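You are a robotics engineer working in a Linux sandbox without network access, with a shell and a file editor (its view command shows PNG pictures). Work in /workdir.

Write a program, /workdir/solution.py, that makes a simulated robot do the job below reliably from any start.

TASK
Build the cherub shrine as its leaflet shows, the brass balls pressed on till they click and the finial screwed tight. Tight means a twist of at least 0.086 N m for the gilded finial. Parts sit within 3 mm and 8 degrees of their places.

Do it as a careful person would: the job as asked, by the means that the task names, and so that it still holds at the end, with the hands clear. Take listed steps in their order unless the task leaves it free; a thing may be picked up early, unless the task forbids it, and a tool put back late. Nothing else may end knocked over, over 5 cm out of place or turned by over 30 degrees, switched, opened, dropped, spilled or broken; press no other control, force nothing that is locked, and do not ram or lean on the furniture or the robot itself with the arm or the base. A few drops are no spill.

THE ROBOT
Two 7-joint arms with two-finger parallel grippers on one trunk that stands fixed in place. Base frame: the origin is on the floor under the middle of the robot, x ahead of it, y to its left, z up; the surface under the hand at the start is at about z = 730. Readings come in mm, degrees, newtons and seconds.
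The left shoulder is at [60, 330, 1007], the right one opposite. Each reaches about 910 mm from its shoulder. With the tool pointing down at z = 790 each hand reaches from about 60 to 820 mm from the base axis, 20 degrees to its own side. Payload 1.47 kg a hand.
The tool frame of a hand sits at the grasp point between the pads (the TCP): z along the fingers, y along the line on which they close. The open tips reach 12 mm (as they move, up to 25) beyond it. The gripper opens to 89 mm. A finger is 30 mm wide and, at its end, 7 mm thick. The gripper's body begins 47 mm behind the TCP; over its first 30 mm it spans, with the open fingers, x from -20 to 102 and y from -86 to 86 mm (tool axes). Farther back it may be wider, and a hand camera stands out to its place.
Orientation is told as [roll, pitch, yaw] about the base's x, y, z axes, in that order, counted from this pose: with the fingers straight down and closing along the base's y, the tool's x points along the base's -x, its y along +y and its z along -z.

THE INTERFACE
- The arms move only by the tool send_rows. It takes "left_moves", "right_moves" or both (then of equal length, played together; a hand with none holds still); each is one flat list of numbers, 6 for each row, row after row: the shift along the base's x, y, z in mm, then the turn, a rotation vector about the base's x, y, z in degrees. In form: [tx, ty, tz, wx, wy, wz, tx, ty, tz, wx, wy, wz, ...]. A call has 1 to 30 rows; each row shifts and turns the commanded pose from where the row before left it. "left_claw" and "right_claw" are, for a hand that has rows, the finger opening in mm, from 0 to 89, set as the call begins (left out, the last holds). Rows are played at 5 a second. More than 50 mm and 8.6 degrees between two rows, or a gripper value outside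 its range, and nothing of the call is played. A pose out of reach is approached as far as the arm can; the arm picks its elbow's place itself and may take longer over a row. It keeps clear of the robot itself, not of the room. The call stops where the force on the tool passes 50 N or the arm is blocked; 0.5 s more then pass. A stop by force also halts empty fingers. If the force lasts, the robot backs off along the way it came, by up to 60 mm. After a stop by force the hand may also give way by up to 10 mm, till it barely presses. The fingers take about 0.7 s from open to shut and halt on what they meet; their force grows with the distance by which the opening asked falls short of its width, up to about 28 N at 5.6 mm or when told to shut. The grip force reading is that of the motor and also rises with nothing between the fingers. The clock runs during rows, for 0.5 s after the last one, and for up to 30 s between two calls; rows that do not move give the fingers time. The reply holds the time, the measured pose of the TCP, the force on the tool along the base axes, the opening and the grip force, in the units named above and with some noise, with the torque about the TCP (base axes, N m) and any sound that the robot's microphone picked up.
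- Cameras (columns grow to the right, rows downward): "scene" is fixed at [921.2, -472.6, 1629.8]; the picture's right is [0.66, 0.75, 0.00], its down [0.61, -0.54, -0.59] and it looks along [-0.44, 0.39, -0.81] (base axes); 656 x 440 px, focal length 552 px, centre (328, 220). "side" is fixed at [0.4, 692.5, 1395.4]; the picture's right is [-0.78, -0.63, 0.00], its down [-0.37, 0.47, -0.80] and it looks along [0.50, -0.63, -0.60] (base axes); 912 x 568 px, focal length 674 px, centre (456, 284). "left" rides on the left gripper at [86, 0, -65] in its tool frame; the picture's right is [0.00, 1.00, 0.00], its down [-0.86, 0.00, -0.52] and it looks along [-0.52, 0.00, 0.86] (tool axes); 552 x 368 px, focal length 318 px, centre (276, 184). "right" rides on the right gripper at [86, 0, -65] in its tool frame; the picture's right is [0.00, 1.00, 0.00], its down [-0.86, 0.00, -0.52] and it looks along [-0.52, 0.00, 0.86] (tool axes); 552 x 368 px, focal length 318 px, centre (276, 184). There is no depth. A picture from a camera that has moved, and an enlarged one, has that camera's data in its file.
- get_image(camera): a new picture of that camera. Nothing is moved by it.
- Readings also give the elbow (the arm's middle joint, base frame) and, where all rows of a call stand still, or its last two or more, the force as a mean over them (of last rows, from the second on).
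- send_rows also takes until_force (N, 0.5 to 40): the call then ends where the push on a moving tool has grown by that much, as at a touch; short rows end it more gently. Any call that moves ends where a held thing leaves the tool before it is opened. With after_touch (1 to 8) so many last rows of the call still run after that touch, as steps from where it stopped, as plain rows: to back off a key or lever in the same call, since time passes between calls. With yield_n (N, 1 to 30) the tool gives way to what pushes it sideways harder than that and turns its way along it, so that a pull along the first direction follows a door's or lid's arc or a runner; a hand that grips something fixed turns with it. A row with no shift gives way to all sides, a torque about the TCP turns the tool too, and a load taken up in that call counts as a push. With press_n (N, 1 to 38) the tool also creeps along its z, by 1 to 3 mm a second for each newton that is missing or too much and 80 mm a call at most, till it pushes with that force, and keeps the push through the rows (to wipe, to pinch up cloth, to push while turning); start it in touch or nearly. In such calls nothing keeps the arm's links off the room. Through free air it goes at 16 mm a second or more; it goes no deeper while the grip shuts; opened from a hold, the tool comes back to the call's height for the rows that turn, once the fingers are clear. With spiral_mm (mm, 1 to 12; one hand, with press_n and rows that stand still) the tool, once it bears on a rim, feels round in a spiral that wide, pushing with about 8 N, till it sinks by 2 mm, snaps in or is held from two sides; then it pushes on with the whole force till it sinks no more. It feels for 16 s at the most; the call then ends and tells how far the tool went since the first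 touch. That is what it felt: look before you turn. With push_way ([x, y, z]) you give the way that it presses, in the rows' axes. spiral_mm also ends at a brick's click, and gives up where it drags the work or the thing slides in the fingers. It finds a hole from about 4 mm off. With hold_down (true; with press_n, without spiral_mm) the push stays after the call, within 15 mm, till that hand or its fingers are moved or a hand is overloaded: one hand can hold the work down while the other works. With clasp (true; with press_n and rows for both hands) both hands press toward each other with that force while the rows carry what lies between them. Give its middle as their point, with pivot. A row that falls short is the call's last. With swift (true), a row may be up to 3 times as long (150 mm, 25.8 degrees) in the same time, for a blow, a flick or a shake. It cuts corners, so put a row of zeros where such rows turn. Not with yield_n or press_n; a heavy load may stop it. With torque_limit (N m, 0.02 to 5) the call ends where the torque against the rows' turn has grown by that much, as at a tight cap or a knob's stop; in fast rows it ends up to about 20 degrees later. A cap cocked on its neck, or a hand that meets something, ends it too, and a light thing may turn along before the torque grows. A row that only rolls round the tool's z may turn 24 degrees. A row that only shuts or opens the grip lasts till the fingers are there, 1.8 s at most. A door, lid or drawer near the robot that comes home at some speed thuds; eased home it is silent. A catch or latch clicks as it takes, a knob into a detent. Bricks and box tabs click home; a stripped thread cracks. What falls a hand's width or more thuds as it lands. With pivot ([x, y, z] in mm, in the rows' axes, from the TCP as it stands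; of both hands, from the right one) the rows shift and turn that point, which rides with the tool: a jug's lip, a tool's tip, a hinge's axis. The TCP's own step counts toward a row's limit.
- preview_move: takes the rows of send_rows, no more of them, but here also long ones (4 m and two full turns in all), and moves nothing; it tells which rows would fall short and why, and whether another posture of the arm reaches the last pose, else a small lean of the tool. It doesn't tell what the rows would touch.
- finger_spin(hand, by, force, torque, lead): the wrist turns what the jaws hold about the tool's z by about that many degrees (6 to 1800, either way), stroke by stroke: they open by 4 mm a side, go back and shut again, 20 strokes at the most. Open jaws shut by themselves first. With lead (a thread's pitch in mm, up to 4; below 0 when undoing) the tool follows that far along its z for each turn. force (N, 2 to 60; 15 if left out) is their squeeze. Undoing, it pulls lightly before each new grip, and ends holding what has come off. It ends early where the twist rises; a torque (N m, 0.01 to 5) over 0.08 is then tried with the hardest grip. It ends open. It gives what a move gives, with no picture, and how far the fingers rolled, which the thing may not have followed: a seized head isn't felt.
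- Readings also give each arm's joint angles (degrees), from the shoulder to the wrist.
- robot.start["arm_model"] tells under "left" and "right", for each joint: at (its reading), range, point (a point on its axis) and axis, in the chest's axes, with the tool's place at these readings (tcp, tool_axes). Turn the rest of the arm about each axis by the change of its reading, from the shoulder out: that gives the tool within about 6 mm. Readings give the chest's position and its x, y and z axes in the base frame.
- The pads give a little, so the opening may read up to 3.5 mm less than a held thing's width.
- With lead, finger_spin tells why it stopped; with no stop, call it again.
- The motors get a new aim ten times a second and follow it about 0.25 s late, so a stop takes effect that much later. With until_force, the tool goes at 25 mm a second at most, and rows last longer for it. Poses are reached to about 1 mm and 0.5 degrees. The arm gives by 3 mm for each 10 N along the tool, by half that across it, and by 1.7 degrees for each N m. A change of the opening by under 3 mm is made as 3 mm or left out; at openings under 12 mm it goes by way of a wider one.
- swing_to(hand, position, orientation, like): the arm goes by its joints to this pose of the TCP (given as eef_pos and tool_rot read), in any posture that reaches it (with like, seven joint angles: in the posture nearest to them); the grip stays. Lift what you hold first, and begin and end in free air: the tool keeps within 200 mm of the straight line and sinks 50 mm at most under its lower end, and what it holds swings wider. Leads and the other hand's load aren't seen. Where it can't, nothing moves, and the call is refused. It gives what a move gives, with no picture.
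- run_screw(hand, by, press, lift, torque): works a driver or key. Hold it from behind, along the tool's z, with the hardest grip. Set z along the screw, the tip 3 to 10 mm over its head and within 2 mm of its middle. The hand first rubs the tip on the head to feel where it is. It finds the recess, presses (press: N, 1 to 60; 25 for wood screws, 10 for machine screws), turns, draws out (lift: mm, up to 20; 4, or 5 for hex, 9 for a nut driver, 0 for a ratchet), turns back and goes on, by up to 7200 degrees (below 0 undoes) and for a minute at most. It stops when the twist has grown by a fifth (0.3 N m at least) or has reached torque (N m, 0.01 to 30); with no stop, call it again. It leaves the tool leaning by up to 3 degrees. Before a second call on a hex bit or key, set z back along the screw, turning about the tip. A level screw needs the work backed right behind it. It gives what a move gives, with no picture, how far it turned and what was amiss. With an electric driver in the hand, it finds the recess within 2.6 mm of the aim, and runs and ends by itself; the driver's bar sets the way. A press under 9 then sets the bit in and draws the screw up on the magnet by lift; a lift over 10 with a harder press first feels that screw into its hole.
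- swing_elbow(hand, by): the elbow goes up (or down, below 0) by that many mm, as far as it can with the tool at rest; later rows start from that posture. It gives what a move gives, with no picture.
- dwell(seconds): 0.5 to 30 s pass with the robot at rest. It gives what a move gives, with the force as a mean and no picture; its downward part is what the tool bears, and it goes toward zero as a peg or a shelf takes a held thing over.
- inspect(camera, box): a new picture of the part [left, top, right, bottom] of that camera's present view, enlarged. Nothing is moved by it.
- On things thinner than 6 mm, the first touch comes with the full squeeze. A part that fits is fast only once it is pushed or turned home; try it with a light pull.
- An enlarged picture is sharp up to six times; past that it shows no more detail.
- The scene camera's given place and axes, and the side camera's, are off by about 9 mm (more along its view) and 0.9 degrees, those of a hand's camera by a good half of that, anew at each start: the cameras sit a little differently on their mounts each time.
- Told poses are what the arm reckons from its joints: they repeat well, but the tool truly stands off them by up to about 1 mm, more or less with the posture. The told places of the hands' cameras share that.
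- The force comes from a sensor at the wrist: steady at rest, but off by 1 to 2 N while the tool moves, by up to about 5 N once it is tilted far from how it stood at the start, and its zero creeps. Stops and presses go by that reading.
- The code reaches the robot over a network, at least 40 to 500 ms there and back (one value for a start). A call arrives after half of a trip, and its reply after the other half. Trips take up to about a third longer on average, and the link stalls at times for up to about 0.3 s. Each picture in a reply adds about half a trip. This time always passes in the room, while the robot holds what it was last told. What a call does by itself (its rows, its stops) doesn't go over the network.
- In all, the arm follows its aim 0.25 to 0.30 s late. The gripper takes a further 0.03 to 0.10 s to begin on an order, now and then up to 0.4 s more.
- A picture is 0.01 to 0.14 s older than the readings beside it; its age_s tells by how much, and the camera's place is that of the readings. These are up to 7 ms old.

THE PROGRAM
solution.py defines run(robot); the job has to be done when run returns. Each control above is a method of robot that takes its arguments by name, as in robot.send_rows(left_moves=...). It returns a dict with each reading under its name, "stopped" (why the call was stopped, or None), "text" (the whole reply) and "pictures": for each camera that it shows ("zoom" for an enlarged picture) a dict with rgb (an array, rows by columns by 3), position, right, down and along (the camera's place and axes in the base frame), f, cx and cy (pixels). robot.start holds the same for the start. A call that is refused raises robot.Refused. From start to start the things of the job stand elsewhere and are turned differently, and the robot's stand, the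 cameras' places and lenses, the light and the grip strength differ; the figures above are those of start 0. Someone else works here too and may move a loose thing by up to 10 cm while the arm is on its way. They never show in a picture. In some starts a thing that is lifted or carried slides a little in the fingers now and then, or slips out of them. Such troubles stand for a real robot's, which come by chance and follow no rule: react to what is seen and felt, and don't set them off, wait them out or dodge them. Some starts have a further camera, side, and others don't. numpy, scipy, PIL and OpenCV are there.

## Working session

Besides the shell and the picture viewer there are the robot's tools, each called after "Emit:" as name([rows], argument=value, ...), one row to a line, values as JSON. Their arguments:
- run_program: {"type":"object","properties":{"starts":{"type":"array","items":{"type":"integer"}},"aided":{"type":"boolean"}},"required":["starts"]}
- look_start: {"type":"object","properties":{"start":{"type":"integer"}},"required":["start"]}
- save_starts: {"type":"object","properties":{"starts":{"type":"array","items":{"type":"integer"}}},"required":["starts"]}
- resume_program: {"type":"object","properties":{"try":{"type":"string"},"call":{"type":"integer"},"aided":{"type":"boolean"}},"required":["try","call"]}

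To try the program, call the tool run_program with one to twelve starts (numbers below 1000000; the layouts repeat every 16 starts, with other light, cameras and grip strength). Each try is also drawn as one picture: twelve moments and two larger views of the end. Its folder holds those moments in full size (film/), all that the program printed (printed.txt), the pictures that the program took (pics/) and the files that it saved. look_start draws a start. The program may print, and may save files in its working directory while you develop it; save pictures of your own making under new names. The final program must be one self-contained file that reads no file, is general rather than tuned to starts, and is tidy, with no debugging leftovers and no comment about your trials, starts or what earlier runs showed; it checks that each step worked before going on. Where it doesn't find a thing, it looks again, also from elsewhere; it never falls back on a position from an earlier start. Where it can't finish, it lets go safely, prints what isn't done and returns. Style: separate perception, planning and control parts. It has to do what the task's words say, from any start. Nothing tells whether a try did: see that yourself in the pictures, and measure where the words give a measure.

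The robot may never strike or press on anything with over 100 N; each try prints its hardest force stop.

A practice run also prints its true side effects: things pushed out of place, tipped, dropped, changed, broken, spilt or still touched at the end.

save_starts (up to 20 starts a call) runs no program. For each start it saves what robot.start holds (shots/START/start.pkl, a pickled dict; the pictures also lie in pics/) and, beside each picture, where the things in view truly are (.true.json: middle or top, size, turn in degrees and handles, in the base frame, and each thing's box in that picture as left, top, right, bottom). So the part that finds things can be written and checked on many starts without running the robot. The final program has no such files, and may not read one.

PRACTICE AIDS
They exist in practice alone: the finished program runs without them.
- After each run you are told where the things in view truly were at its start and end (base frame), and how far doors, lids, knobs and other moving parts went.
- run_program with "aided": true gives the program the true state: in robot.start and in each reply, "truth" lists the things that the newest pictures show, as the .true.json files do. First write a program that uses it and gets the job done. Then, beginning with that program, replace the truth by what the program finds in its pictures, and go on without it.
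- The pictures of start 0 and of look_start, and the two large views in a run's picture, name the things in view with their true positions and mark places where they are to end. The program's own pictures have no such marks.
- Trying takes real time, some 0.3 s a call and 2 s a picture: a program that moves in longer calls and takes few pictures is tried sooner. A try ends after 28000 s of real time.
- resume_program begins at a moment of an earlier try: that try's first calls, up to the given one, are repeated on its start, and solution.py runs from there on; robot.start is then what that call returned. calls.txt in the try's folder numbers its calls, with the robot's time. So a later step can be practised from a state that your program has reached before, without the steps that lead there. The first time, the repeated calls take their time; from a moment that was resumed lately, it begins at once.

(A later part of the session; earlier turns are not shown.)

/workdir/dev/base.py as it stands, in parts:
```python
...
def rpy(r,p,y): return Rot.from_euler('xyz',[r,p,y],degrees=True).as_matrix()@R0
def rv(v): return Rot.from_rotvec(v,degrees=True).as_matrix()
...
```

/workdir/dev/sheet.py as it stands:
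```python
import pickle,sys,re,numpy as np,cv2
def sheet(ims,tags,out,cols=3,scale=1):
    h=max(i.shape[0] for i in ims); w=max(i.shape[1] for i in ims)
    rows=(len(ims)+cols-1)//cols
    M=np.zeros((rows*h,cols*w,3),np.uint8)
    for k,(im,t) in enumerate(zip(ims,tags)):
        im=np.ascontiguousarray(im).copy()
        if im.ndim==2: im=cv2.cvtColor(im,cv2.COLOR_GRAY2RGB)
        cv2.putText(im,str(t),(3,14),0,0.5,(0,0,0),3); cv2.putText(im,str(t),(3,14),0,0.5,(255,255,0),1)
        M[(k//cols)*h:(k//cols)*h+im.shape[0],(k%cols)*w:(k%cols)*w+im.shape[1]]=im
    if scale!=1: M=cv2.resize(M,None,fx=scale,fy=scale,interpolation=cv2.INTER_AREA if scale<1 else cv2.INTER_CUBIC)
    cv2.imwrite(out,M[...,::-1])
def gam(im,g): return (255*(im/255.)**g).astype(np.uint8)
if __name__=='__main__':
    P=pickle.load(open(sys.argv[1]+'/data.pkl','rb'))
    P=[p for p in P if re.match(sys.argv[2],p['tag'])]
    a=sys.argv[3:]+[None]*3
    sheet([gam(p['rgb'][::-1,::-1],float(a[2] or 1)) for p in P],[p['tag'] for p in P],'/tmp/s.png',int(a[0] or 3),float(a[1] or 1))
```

View /tmp/s.png

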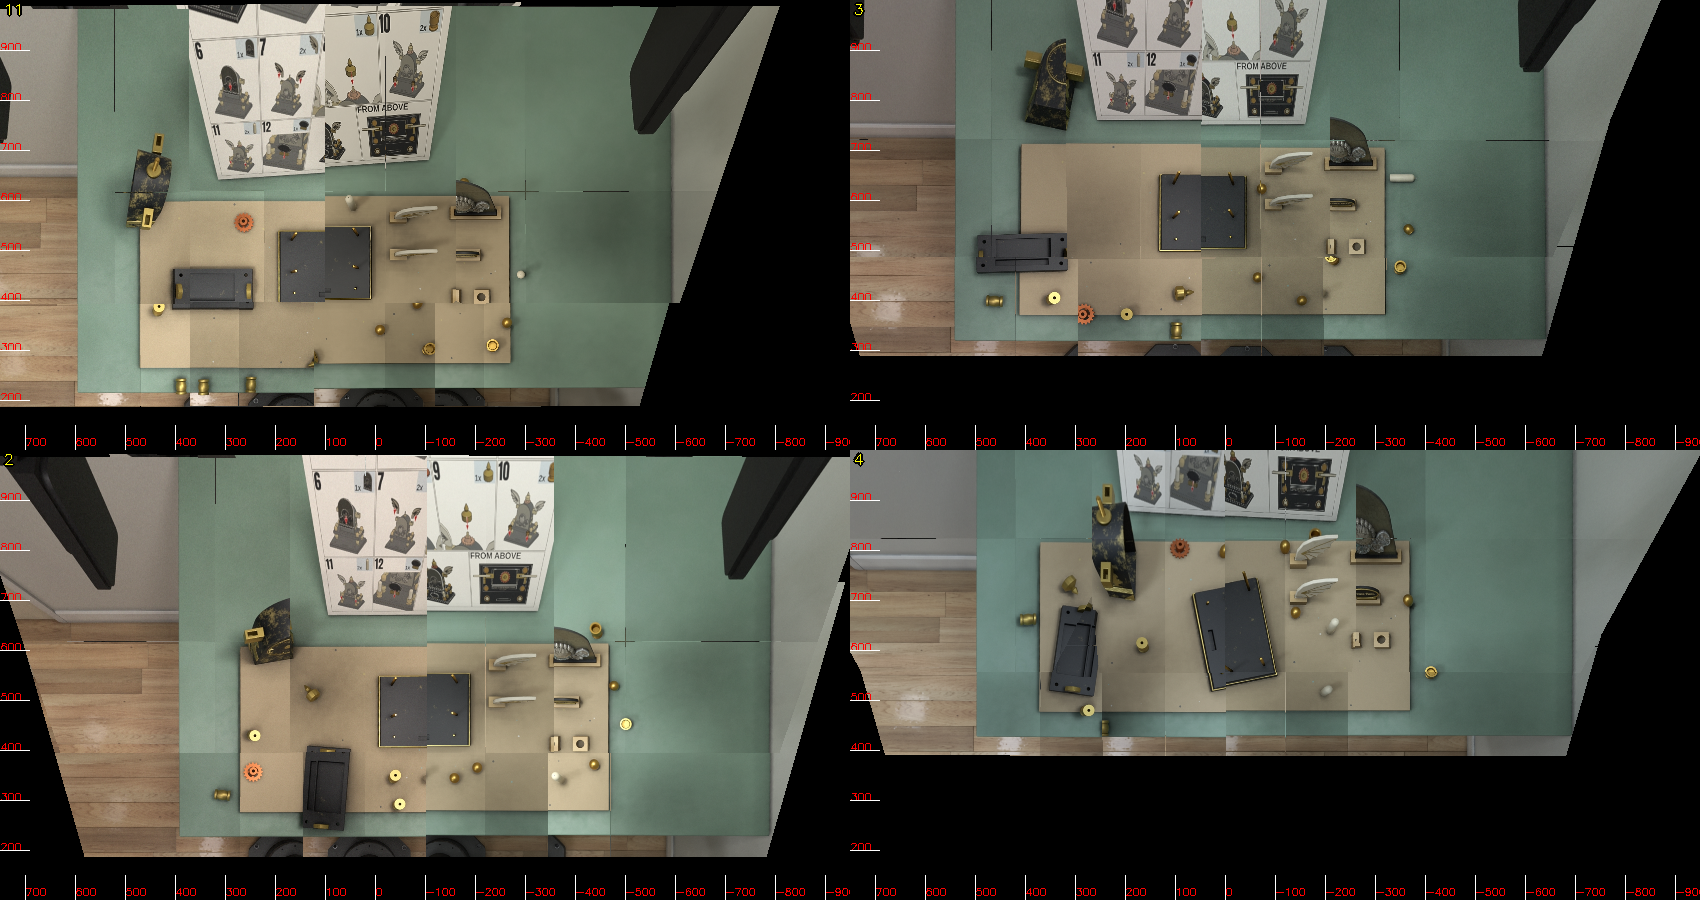

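```bash
cd /workdir
cat > dev/ba.py <<'E'
import pickle,sys,re,numpy as np,cv2,time
from scipy.spatial.transform import Rotation as Rot
from scipy.optimize import least_squares
sys.path.insert(0,'/workdir/dev'); from base import rpy,rv
np.set_printoptions(precision=3,suppress=True,linewidth=160)
AM=pickle.load(open('/workdir/shots/0/start.pkl','rb'))['arm_model']
def ba(P,joint=True):
    h=P[0]['cam']
    sift=cv2.SIFT_create(700,enable_precise_upscale=True)
    F=[sift.detectAndCompute(cv2.cvtColor(p['rgb'],cv2.COLOR_RGB2GRAY),None) for p in P]
    C=np.array([p['position'] for p in P]); A=np.array([Rot.from_matrix(np.c_[p['right'],p['down'],p['along']]).as_matrix() for p in P])
    N=[(np.array([k.pt for k in f[0]]).reshape(-1,2)+0.5-[p['cx'],p['cy']])/p['f'] for f,p in zip(F,P)]
    bf=cv2.BFMatcher(); I,J,Ua,Ub,S=[],[],[],[],[]
    for i in range(len(P)):
        for j in range(i):
            if np.linalg.norm(C[i]-C[j])<30 or len(N[i])<5 or len(N[j])<5: continue
            for m in bf.knnMatch(F[i][1],F[j][1],k=2):
                if len(m)==2 and m[0].distance<0.7*m[1].distance:
                    I.append(i);J.append(j);Ua.append(N[i][m[0].queryIdx]);Ub.append(N[j][m[0].trainIdx])
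    I,J,Ua,Ub=map(np.array,(I,J,Ua,Ub)); am=AM[h]
    def chain(q):
        R=np.eye(3); t=np.zeros(3); out=[]
        for a,pt,qq,q0 in zip(am['axis'],am['point'],q,am['at']):
            a=np.array(a);pt=np.array(pt); out.append((R@a,R@pt+t+[0,0,1007]))
            r=rv(a/np.linalg.norm(a)*(qq-q0)); t=R@(pt-r@pt)+t; R=R@r
        return out
    CH=np.array([chain(p['read'][h+'_joint angles']) for p in P]); AX,PT=CH[:,:,0],CH[:,:,1]
    def cams(x):
        dq=np.radians(x[6:13]); w=(AX*dq[None,:,None]).sum(1); dt=(np.cross(AX,C[:,None]-PT)*dq[None,:,None]).sum(1)
        return C+dt+A@x[3:6], Rot.from_rotvec(w).as_matrix()@A@rv(x[:3])
    def res(x):
        c,a=cams(x)
        def ray(u,I):
            d=np.einsum('nij,nj->ni',a[I],np.c_[u,np.ones(len(u))]); return d/np.linalg.norm(d,axis=1)[:,None]
        d1,d2=ray(Ua,I),ray(Ub,J); b=c[J]-c[I]
        return 318*(np.cross(d1,d2)*b).sum(1)/np.sqrt((np.cross(b,d1)**2).sum(1)+(np.cross(b,d2)**2).sum(1))
    ok=(np.abs(res(np.zeros(13)))<12); I,J,Ua,Ub=I[ok],J[ok],Ua[ok],Ub[ok]
    sig=np.array([1,1,1,10,10,10]+[0.05 if joint else 1e-5]*7)
    def f(x):
        e=res(x)/0.12; return np.r_[np.sign(e)*np.sqrt(np.log1p(e*e))*0.5,x/sig]
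    y=least_squares(lambda y:res(np.r_[y,np.zeros(7)]),np.zeros(6),loss='soft_l1',f_scale=.3).x
    x=least_squares(f,np.r_[y,np.zeros(7)],x_scale=sig).x
    print(h,len(I),'med %.3f'%np.median(np.abs(res(x))),x)
    c,a=cams(x)
    for p,ci,ai in zip(P,c,a):
        T=np.eye(4); T[:3,:3]=ai; T[:3,3]=ci; p['T']=T; p['x']=x
    return x
def load(*runs): return [p for r in runs for p in pickle.load(open(f'/workdir/runs/{r}/data.pkl','rb')) if 'cam' in p]
if __name__=='__main__':
    P=load('003_start0','004_start0','005_start0')
    for h in('left','right'): ba([p for p in P if p['cam']==h])
    pickle.dump(P,open('/workdir/dev/cal0.pkl','wb'))
    for s in (0,1,2,3,4,5,10,11):
        P=load(f'005_start{s}'); print(s)
        for h in('left','right'): ba([p for p in P if p['cam']==h])
        pickle.dump(P,open(f'/workdir/dev/sv{s}.pkl','wb'))
E
time python3 dev/ba.py
```

```text
left 14002 med 0.184 [-0.108 -0.346 -1.107  1.504 -3.441 -0.216 -0.002  0.002 -0.015 -0.001 -0.032 -0.021 -0.009]
right 2483 med 0.268 [ 0.234  0.153 -0.111  1.629  1.337  0.468 -0.    -0.017 -0.113 -0.077  0.061 -0.025  0.001]
0
left 787 med 0.252 [-0.134 -0.306 -1.06   1.424 -4.45   1.765  0.    -0.018 -0.011 -0.022  0.022 -0.001  0.002]
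right 490 med 0.305 [ 0.15   0.287 -0.145  0.578  1.464 -0.574 -0.    -0.011  0.012  0.     0.033 -0.037 -0.001]
1
left 917 med 0.212 [-0.68   0.207 -0.278  0.936  1.342 -0.747  0.     0.083  0.004 -0.063  0.044 -0.035  0.001]
right 733 med 0.137 [ -0.231   0.215  -0.178  -3.239   0.818 -12.057  -0.      0.065   0.027   0.001   0.006   0.042  -0.001]
2
left 1025 med 0.185 [ 0.185  0.018  0.226 -0.062  0.54  -6.666 -0.     0.006  0.023 -0.     0.039 -0.005 -0.001]
right 650 med 0.211 [ 0.566  0.098 -0.234 -2.959 -1.484  0.228  0.     0.029 -0.005 -0.002  0.003  0.004 -0.001]
3
left 690 med 0.166 [ 0.564 -0.103 -0.242  9.117  1.173 20.859  0.001  0.077 -0.043  0.043  0.023 -0.027  0.001]
right 920 med 0.203 [-0.675 -0.396 -0.15   2.355 -1.519  0.461 -0.    -0.006 -0.    -0.008 -0.042 -0.014  0.   ]
4
left 694 med 0.176 [ 0.075 -0.222 -0.497  0.539 -2.203  4.887 -0.     0.    -0.052  0.022  0.018 -0.009  0.001]
right 787 med 0.127 [ 0.063  0.03  -0.024  0.022 -3.985  1.454 -0.    -0.029  0.022  0.024  0.034  0.032 -0.   ]
5
left 1175 med 0.104 [-0.035  0.351 -0.378  1.723  0.36  -9.651  0.001  0.126 -0.065  0.04   0.102  0.035  0.001]
right 819 med 0.140 [-0.103  0.613 -0.078 -2.37   2.637  4.281 -0.    -0.009  0.002 -0.036  0.023 -0.087 -0.001]
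10
left 841 med 0.064 [-0.039  0.441 -0.459  3.036 -1.776 -5.282 -0.     0.014  0.038 -0.02  -0.01  -0.024  0.002]
right 988 med 0.198 [-0.116  0.183 -0.2    1.068  2.314 -6.317  0.001 -0.083 -0.069 -0.057 -0.007 -0.059 -0.001]
11
left 1103 med 0.143 [-0.729 -0.135 -0.094  0.397  2.793  1.616 -0.    -0.011  0.023  0.004 -0.007 -0.011 -0.   ]
right 435 med 0.159 [ 0.353 -0.357  0.084  1.176  1.485  2.397 -0.     0.007 -0.028  0.015 -0.04  -0.033  0.001]
real	0m20.147s
user	0m29.396s
sys	0m1.734s
```

```bash
cd /workdir; cat > /tmp/a.py <<'E'
import json,glob,cv2,numpy as np
np.set_printoptions(precision=3,suppress=True)
d='runs/002_start0/pics/'
sift=cv2.SIFT_create(enable_precise_upscale=True)
def F(n):
    j=json.load(open(d+n+'.json')); k,de=sift.detectAndCompute(cv2.imread(d+n+'.png',0),None)
    return (np.array([x.pt for x in k])+.5-[j['cx'],j['cy']])/j['f']*318.2,de
a,da=F('002_left')
for n in ['003','004','005','007','008','009']:
    b,db=F(n+'_zoom'); m=[x for x,y in cv2.BFMatcher().knnMatch(da,db,k=2) if x.distance<.7*y.distance]
    e=np.array([b[x.trainIdx]-a[x.queryIdx] for x in m]); e=e[np.abs(e).max(1)<2]
    print(n,len(e),np.median(e,0),e.std(0))
E
python3 /tmp/a.py
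cat > /tmp/b.py <<'E'
import sys; sys.path.insert(0,'dev')
src=open('dev/ba.py').read().split("if __name__")[0]
src=src.replace("d=np.einsum('nij,nj->ni',a[I],np.c_[u,","u=u*(1+x[13]/100); u=u*(1+x[14]/100*(u**2).sum(1))[:,None]; d=np.einsum('nij,nj->ni',a[I],np.c_[u,").replace('np.zeros(13)','np.zeros(15)').replace("else 1e-5]*7)","else 1e-5]*7+[3,5])").replace('np.zeros(7)','np.zeros(9)')
src=src.replace("    c,a=cams(x)\n    for p,ci","""    e=res(x); g={}
    for i,j,v in zip(I,J,e): g.setdefault((P[i]['tag'],P[j]['tag']),[]).append(v)
    print('   ',' '.join('%s-%s %d %.2f/%.2f'%(*k,len(v),np.median(v),np.median(np.abs(v-np.median(v)))) for k,v in g.items() if len(v)>40))
    c,a=cams(x)\n    for p,ci""")
exec(src)
for s in (1,3,5,10):
    P=load(f'005_start{s}'); print(s)
    for h in('left','right'): ba([p for p in P if p['cam']==h])
E
python3 /tmp/b.py
```

```text
003 21 [-0.167  0.245] [0.663 0.614]
004 4 [ 0.048 -0.033] [0.115 0.152]
005 93 [-0.063  0.084] [0.327 0.324]
007 66 [-0.05  -0.037] [0.154 0.247]
008 70 [-0.03   0.064] [0.292 0.278]
009 44 [-0.04   0.073] [0.441 0.387]
1
left 917 med 0.213 [-0.733  0.209 -0.282  0.888  0.925 -2.227  0.     0.084  0.003 -0.063  0.038 -0.037  0.001 -0.416  0.064]
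    sv2l2-sv1l2 45 0.07/0.16 sv2l3-sv1l3 54 2.04/2.14 fcl-sv2l2 58 0.02/0.07 rot0l-sv0l2 71 -0.00/0.06
right 733 med 0.137 [ -0.242   0.214  -0.175  -3.221   0.725 -13.431  -0.      0.052   0.027   0.008   0.007   0.049  -0.001  -0.355  -0.058]
    sv3r3-sv2r3 77 0.06/0.14 fcr-sv2r3 96 -0.01/0.08 fcr-sv3r3 80 -0.01/0.05 rot0r-sv1r3 50 -0.02/0.13 rot1r-sv3r0 51 -0.00/0.09
3
left 690 med 0.159 [ 0.432 -0.194 -0.223  9.665 -0.028 17.422  0.001  0.079 -0.033  0.022  0.021 -0.007  0.    -0.941 -0.419]
    sv2l3-sv1l3 43 0.02/0.09 fcl-sv2l2 44 -0.03/0.07
right 920 med 0.199 [-0.818 -0.442 -0.165  2.995 -2.351 -7.06   0.    -0.025  0.028  0.004 -0.027  0.004  0.    -1.562 -0.228]
    sv3r3-sv2r3 76 0.04/0.15 fcr-sv2r3 71 -0.00/0.07 fcr-sv3r3 68 -0.02/0.09 rot0r-sv1r3 55 -0.02/0.11 rot1r-sv3r0 50 -0.03/0.23
5
left 1175 med 0.103 [ -0.051   0.34   -0.368   1.764   0.112 -10.219   0.001   0.129  -0.06    0.035   0.11    0.04    0.001  -0.177  -0.113]
    sv1l3-sv0l3 76 0.02/0.04 sv2l1-sv1l3 51 0.07/0.04 sv2l2-sv1l2 53 0.02/0.10 sv2l3-sv1l3 45 0.07/0.18 sv3l1-sv0l3 95 -0.02/0.03 fcl-sv2l2 53 -0.03/0.10 fcl-sv3l2 48 -0.02/0.12 rot0l-sv0l3 61 -0.01/0.05
right 819 med 0.141 [-0.191  0.676 -0.066 -2.851  2.013  2.115 -0.    -0.013  0.012 -0.03   0.022 -0.074 -0.001 -0.516 -0.195]
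    sv3r3-sv0r3 53 0.02/0.07 sv3r3-sv2r3 50 0.03/0.09 fcr-sv2r3 47 0.04/0.08 fcr-sv3r3 57 -0.02/0.08 rot0r-sv1r3 54 -0.04/0.13 rot1r-sv3r0 45 0.12/0.18
10
left 841 med 0.061 [-0.082  0.44  -0.465  3.029 -2.156 -6.383 -0.     0.016  0.033 -0.017 -0.011 -0.02   0.002 -0.304 -0.04 ]
    sv1l3-sv0l3 71 0.01/0.02 sv2l2-sv1l2 43 -0.05/0.09 sv3l1-sv0l3 60 0.01/0.03 rot0l-sv0l3 47 0.01/0.04 rot0l-sv1l3 48 0.01/0.05
right 988 med 0.198 [-0.112  0.175 -0.201  1.133  2.361 -6.476  0.001 -0.085 -0.07  -0.057 -0.007 -0.06  -0.001 -0.036  0.013]
    sv3r2-sv0r2 48 -0.09/0.13 sv3r2-sv2r3 46 -0.04/0.12 sv3r3-sv0r3 77 0.02/0.07 sv3r3-sv2r3 41 -0.06/0.19 fcr-sv2r3 85 0.02/0.10 fcr-sv3r2 53 -0.02/0.13 fcr-sv3r3 52 0.07/0.09 rot0r-sv1r3 51 -0.05/0.11
```

```bash
mkdir -p /workdir/src; cd /workdir; cat > src/10_geometry.py <<'E'
# ---------------------------------------------------------------------------
# Geometry. Poses are 4 x 4 matrices; lengths are in mm and angles in degrees.
# ---------------------------------------------------------------------------

UP = np.array([0.0, 0.0, 1.0])
inverse = np.linalg.inv


def length(vectors):
    return np.linalg.norm(vectors, axis=-1)


def unit(vectors):
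    vectors = np.asarray(vectors, float)
    return vectors / (length(vectors)[..., None] + 1e-12)


def shift(x=0.0, y=0.0, z=0.0):
    pose = np.eye(4)
    pose[:3, 3] = x, y, z
    return pose


def turn(x=0.0, y=0.0, z=0.0):
    """The turn by a rotation vector."""
    pose = np.eye(4)
    pose[:3, :3] = cv2.Rodrigues(np.radians([x, y, z]))[0]
    return pose


def turn_between(start, end):
    """The rotation vector, in base axes, from one pose to another."""
    return Rotation.from_matrix(end[:3, :3] @ start[:3, :3].T).as_rotvec(degrees=True)


def turned(pose, vector, about=None):
    """The pose turned about a point (its own origin if none is given)."""
    about = pose[:3, 3] if about is None else about
    return shift(*about) @ turn(*vector) @ shift(*-about) @ pose


def angle_between(first, second):
    return np.degrees(np.arccos(np.clip((unit(first) * unit(second)).sum(-1), -1, 1)))


def yaw_of(pose):
    return np.degrees(np.arctan2(pose[1, 0], pose[0, 0]))


def transform(pose, points):
    return np.asarray(points, float) @ pose[:3, :3].T + pose[:3, 3]


def interpolate(image, places):
    """Bilinear samples of an image at an array of (column, row) places."""
    count = places.size // 2
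    grid = np.zeros((count // 256 + 1, 256, 2), np.float32)
    grid.reshape(-1, 2)[:count] = places.reshape(-1, 2)
    values = cv2.remap(image, grid, None, cv2.INTER_LINEAR, borderMode=cv2.BORDER_REPLICATE)
    return values.reshape(-1, *image.shape[2:])[:count].reshape(places.shape[:-1] + image.shape[2:])


def rectangle(width, depth, x=0.0, y=0.0):
    return np.array([(-1, -1), (1, -1), (1, 1), (-1, 1)]) * (width / 2, depth / 2) + (x, y)


def oval(width, depth, x=0.0, y=0.0, corners=24):
    angles = np.linspace(0, 2 * np.pi, corners, endpoint=False)
    return np.c_[x + width / 2 * np.cos(angles), y + depth / 2 * np.sin(angles)]


def arch(width, foot, top):
    angles = np.linspace(0, np.pi, 25)
    bow = np.c_[np.cos(angles), np.sin(angles) - 1] * width / 2 + (0, top)
    return np.r_[[(-width / 2, foot), (width / 2, foot)], bow]


class Section:
    """A plane figure: an outline and holes, all given anticlockwise."""

    def __init__(self, outline, holes=()):
        loops = [np.array(outline, float)] + [np.array(hole, float)[::-1] for hole in holes]
        self.starts = np.concatenate(loops)
        self.ends = np.concatenate([np.roll(loop, -1, 0) for loop in loops])
        before = np.concatenate([np.roll(loop, 1, 0) for loop in loops])
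        self.normals = unit(self.ends - self.starts)[:, ::-1] * (1, -1)
        self.normals_before = unit(self.starts - before)[:, ::-1] * (1, -1)
        self.low, self.high = self.starts.min(0) - 12, self.starts.max(0) + 12
        self.cell = (self.high - self.low).max() / 160

    @cached_property
    def _table(self):
        """On a grid: the signed distance and the way from the nearest point of the rim."""
        axes = [np.arange(a, b + self.cell, self.cell) for a, b in zip(self.low, self.high)]
        grid = axes[0] + 1j * axes[1][:, None]
        nearest, winding = np.full(grid.shape, 1e9 + 0j), 0.0
        for start, end in zip(self.starts @ (1, 1j), self.ends @ (1, 1j)):
            away = grid - start - np.clip(((grid - start) / (end - start)).real, 0, 1) * (end - start)
            nearest = np.where(abs(away) < abs(nearest), away, nearest)
            winding = winding + np.angle((end - grid) * np.conj(start - grid))
        signed = np.where(winding > np.pi, -1, 1) * abs(nearest)
        return np.dstack([signed, nearest.real, nearest.imag]).astype(np.float32)

    def distance(self, places):
        inside = np.minimum(np.maximum(places, self.low), self.high)
        values = interpolate(self._table, (inside - self.low) / self.cell)
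        away = places - inside + values[:, 1:]
        return np.where(values[:, 0] < 11, values[:, 0],
                        np.maximum(values[:, 0], np.hypot(away[:, 0], away[:, 1])))


class Prism:
    """A section drawn out along z.

    Like every solid it has `edges`, each with two ends and the normals of its two faces.
    """

    def __init__(self, outline, bottom, top, holes=(), pose=np.eye(4), drawn=True):
        self.section, self.bottom, self.top = Section(outline, holes), bottom, top
        self.pose, self.into, self.drawn = pose, inverse(pose), drawn
        section = self.section

        def at(places, z):
            return np.c_[places, np.full(len(places), z)]

        walls = at(section.normals, 0)
        rims = [np.stack([at(section.starts, z), at(section.ends, z), walls, 0 * walls + UP * way], 1)
                for z, way in ((bottom, -1), (top, 1))]
        posts = np.stack([at(section.starts, bottom), at(section.starts, top), walls,
                          at(section.normals_before, 0)], 1)
        self.edges = np.concatenate(rims + [posts])

    def distance(self, points):
        points = transform(self.into, points)
        across = self.section.distance(points[:, :2])
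        along = np.maximum(self.bottom - points[:, 2], points[:, 2] - self.top)
        return np.where((across > 0) & (along > 0), np.hypot(across, along), np.maximum(across, along))


class Lathe:
    """A profile of (radius, height) corners turned about z."""

    def __init__(self, profile, pose=np.eye(4), drawn=True, sides=36):
        self.section = section = Section(profile)
        self.pose, self.into, self.drawn = pose, inverse(pose), drawn

        def at(places, step):
            angles = (np.arange(sides)[:, None] + step) * 2 * np.pi / sides
            return np.stack([places[:, 0] * np.cos(angles), places[:, 0] * np.sin(angles),
                             places[:, 1] + 0 * angles], -1).reshape(-1, 3)

        rings = np.stack([at(section.starts, 0), at(section.starts, 1),
                          at(section.normals, 0.5), at(section.normals_before, 0.5)], 1)
        ribs = np.stack([at(section.starts, 0), at(section.ends, 0),
                         at(section.normals, -0.5), at(section.normals, 0.5)], 1)
        edges = np.concatenate([rings, ribs])
        self.edges = edges[length(edges[:, :2, :2]).max(1) > 1e-6]

    def distance(self, points):
        points = transform(self.into, points)
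        points[:, 1] = np.hypot(points[:, 0], points[:, 1])
        return self.section.distance(points[:, 1:])


def plate(outline, front, back, holes=(), drawn=True):
    """An upright prism: its outline is in (x, z) and it reaches from y = front to back."""
    return Prism(outline, -back, -front, holes, turn(x=90), drawn)


class Shape:
    """A rigid body made of solids."""

    def __init__(self, *solids):
        self.solids = solids
        placed = [solid.edges @ solid.pose[:3, :3].T + np.outer((1, 1, 0, 0), solid.pose[:3, 3])
                  for solid in solids]
        self.corners = np.concatenate(placed)[:, 0]
        self.edges = np.concatenate([edges for edges, solid in zip(placed, solids) if solid.drawn])
        self.sharp = angle_between(self.edges[:, 2], self.edges[:, 3]) > 50
        self.low, self.high = self.corners.min(0), self.corners.max(0)
        self.middle = (self.low + self.high) / 2
        self.radius = length(self.corners - self.middle).max()

    def distance(self, points):
        return np.min([solid.distance(points) for solid in self.solids], axis=0)

    def contour(self, eye, count):
        """Evenly spread points on the edges that face an eye.

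        Gives the points, the edges' directions, their outward normals and whether each
        is a silhouette. What hides the points is not considered.
        """
        starts, ends, first, second = self.edges.transpose(1, 0, 2)
        sight = unit(eye - (starts + ends) / 2)
        facing = np.array([(first * sight).sum(1) > 0, (second * sight).sum(1) > 0])
        rim = facing[0] != facing[1]
        sizes = length(np.cross(ends - starts, sight)) * (rim | self.sharp & facing[0])
        run = np.cumsum(sizes)
        marks = (np.arange(count) + np.random.default_rng(0).random(count)) * run[-1] / count
        index = np.searchsorted(run, marks)
        along = (ends - starts)[index]
        points = ends[index] - along * ((run[index] - marks) / sizes[index])[:, None]
        return points, unit(along), unit(first[index] + second[index]), rim[index]

    def hides(self, points, eye):
        """Which points this shape hides from an eye."""
        ways = unit(eye - points) + 1e-9
        spans = np.array([(self.low - points) / ways, (self.high - points) / ways])
        gone = np.maximum(spans.min(0).max(1), 0)
        limit = np.minimum(spans.max(0).min(1), length(eye - points))
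        hidden = np.zeros(len(points), bool)
        live = np.flatnonzero(gone < limit)
        while len(live):
            room = self.distance(points[live] + ways[live] * gone[live, None])
            hidden[live] = room < 0
            gone[live] += room + np.minimum(0.5 + 0.2 * gone[live], 2.5)
            live = live[(room >= 0) & (gone[live] < limit[live])]
        return hidden


@dataclass(eq=False)
class Body:
    """A shape at a pose."""

    shape: Shape
    pose: np.ndarray

    @property
    def middle(self):
        return transform(self.pose, self.shape.middle)

    @property
    def corners(self):
        return transform(self.pose, self.shape.corners)

    def distance(self, points, within=np.inf):
        """Signed distances; beyond `within` they are only lower bounds."""
        points = transform(inverse(self.pose), points)
        room = length(np.maximum(np.maximum(self.shape.low - points, points - self.shape.high), 0))
        near = room < within
        if near.any():
            room[near] = self.shape.distance(points[near])
        return room

    def hides(self, points, eye):
        into = inverse(self.pose)
        return self.shape.hides(transform(into, points), transform(into, eye))
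E
cat > src/00_head.py <<'E'
"""Builds the cherub shrine in the order of its leaflet."""

import itertools
from dataclasses import dataclass, field, replace
from functools import cached_property, lru_cache

import cv2
import numpy as np
from scipy import ndimage
from scipy.spatial.transform import Rotation

E
cat > dev/lib.py <<'E'
import glob,sys,pickle,time,os
sys.path.insert(0,'/workdir/dev')
for _f in sorted(glob.glob('/workdir/src/*.py')): exec(compile(open(_f).read(),_f,'exec'))
from sheet import sheet,gam
np.set_printoptions(precision=2,suppress=True,linewidth=170)
def rectify(p,T,xr,yr,s,g=0.6,tick=10):
    X,Y=np.meshgrid(np.arange(xr[0],xr[1],1/s),np.arange(yr[1],yr[0],-1/s))
    W=transform(inverse(p['T'])@T,np.stack([X,Y,0*X],-1))
    uv=W[...,:2]/W[...,2:]*p['f']+[p['cx']-.5,p['cy']-.5]
    im=gam(cv2.remap(p['rgb'],uv.astype('f'),None,cv2.INTER_CUBIC),g); o=im.copy()
    for x in range(-1000,1000,tick):
        if xr[0]<x<xr[1]:
            u=int(round((x-xr[0])*s)); o[:,u]=(255,0,0) if x==0 else (0,255,255)
            if x%(2*tick)==0: cv2.putText(im,str(x),(u-8,im.shape[0]-3),0,.35,(255,0,0),1)
        if yr[0]<x<yr[1]:
            v=int(round((yr[1]-x)*s)); o[v]=(255,0,0) if x==0 else (0,255,255)
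            if x%(2*tick)==0: cv2.putText(im,str(x),(0,v+3),0,.35,(255,0,0),1)
    return cv2.addWeighted(im,.8,o,.2,0)
E
cat > /tmp/a.py <<'E'
import sys; sys.path.insert(0,'dev')
from lib import *
P={p['tag']:p for p in pickle.load(open('dev/cal0.pkl','rb'))}
pl=shift(530,-47,742)@turn(z=-27); dk=shift(458,214,742)@turn(z=164); cs=shift(636,278,742)@turn(z=-100)
V=turn(x=90)
ims=[rectify(P['plinth0'],pl@shift(z=18),(-100,100),(-75,75),3),rectify(P['plinth2'],pl@shift(x=-92)@turn(z=-90)@V,(-75,75),(-20,90),4),
rectify(P['deck0'],dk@shift(z=16),(-86,86),(-60,60),3.5),rectify(P['deck2'],dk@shift(x=82)@turn(z=90)@V,(-50,50),(-20,55),6),
rectify(P['case2'],cs@shift(y=-25)@V,(-100,100),(-2,150),3),rectify(P['case2'],cs@shift(y=0)@V,(-75,75),(45,155),4)]
sheet(ims,['pl top','pl side','deck top','deck end','case front','case mid'],'/tmp/s.png',3)
E
python3 /tmp/a.py
```

```text
(no output)
```

View /tmp/s.png

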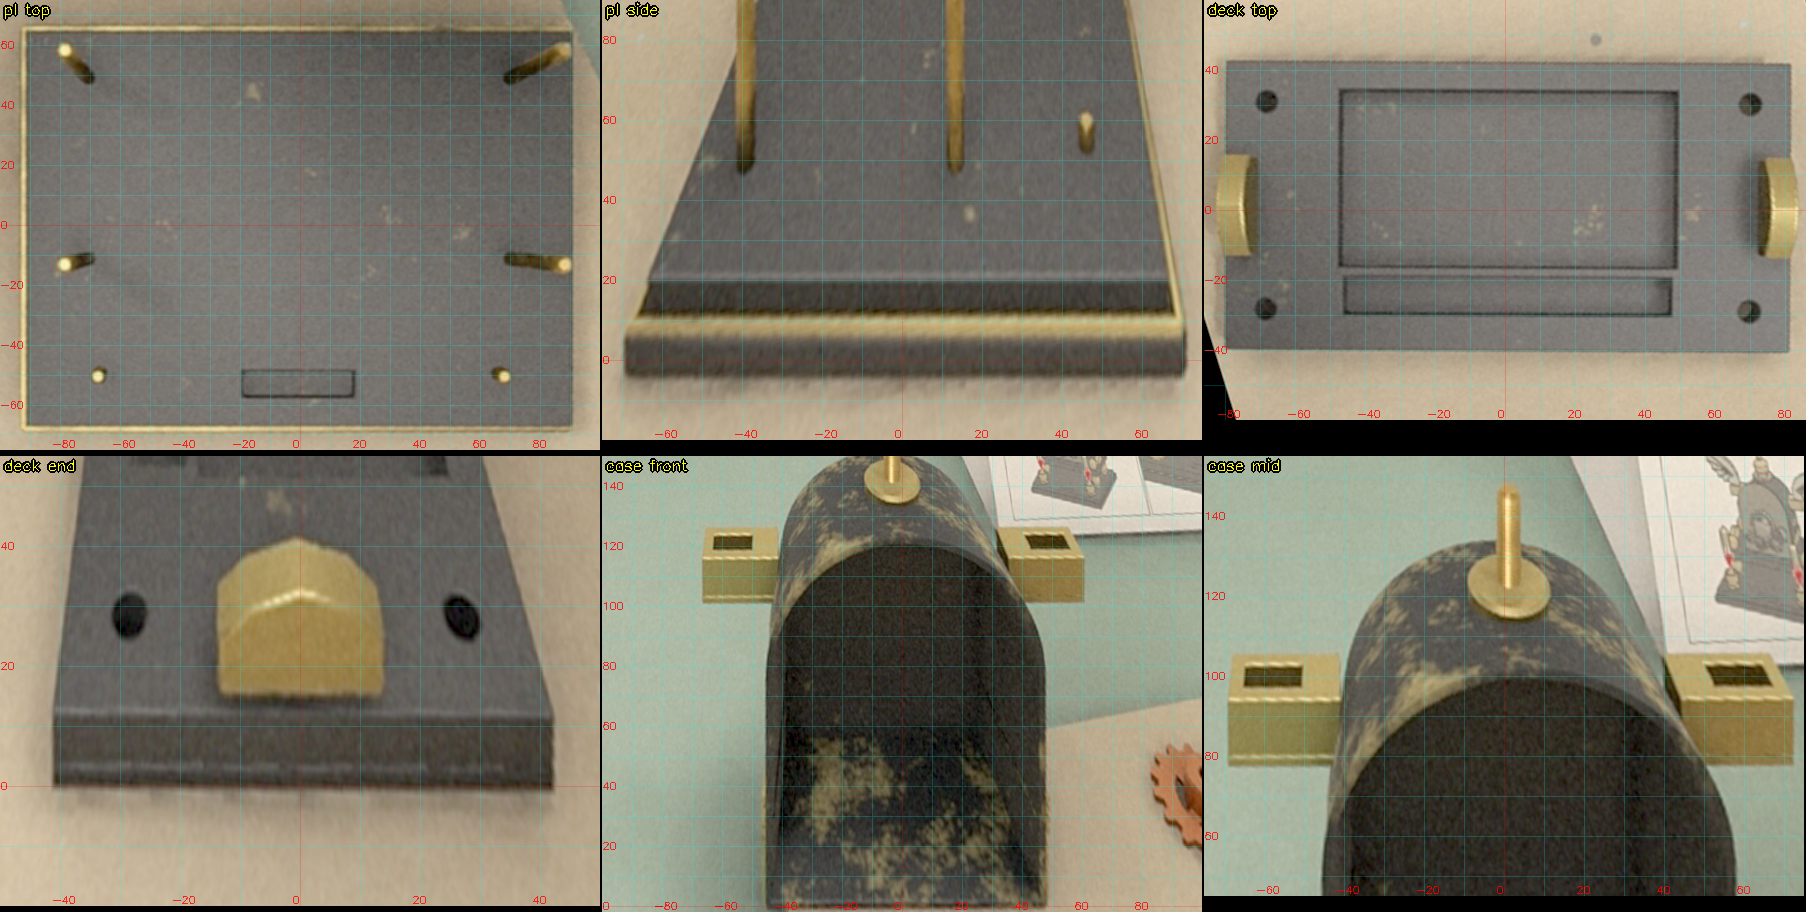

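```bash
cd /workdir; cat > /tmp/a.py <<'E'
import sys; sys.path.insert(0,'dev')
from lib import *
from base import rpy
P={p['tag']:p for p in pickle.load(open('dev/cal0.pkl','rb'))}
V=turn(x=90)
def tool(p):
    T=shift(*p['read']['left_eef_pos']); T[:3,:3]=rpy(*p['read']['left_tool_rot']); return T
ims=[rectify(P['wing2'],shift(533,-220,742)@turn(z=-91)@shift(y=-2.5)@V,(-50,45),(0,72),6),
rectify(P['med2'],shift(531,-338,742)@turn(z=-91)@shift(y=-3)@V,(-35,35),(-5,48),8),
rectify(P['panel1'],shift(608,-349,742)@turn(z=-91)@shift(y=3)@V,(-70,70),(-8,136),3),
rectify(P['finial0'],shift(335,49,754)@turn(z=-36),(-25,25),(-15,24),11,tick=5),
rectify(P['lleg0'],shift(287,326,740.5)@turn(z=85),(-25,25),(-19,19),11,tick=5),
rectify(P['hand0'],tool(P['hand0'])@turn(x=-90),(-150,200),(-30,250),1.55,tick=20)]
sheet(ims,['wing','med','panel','finial','leg','hand'],'/tmp/s.png',3)
E
python3 /tmp/a.py
```

```text
(no output)
```

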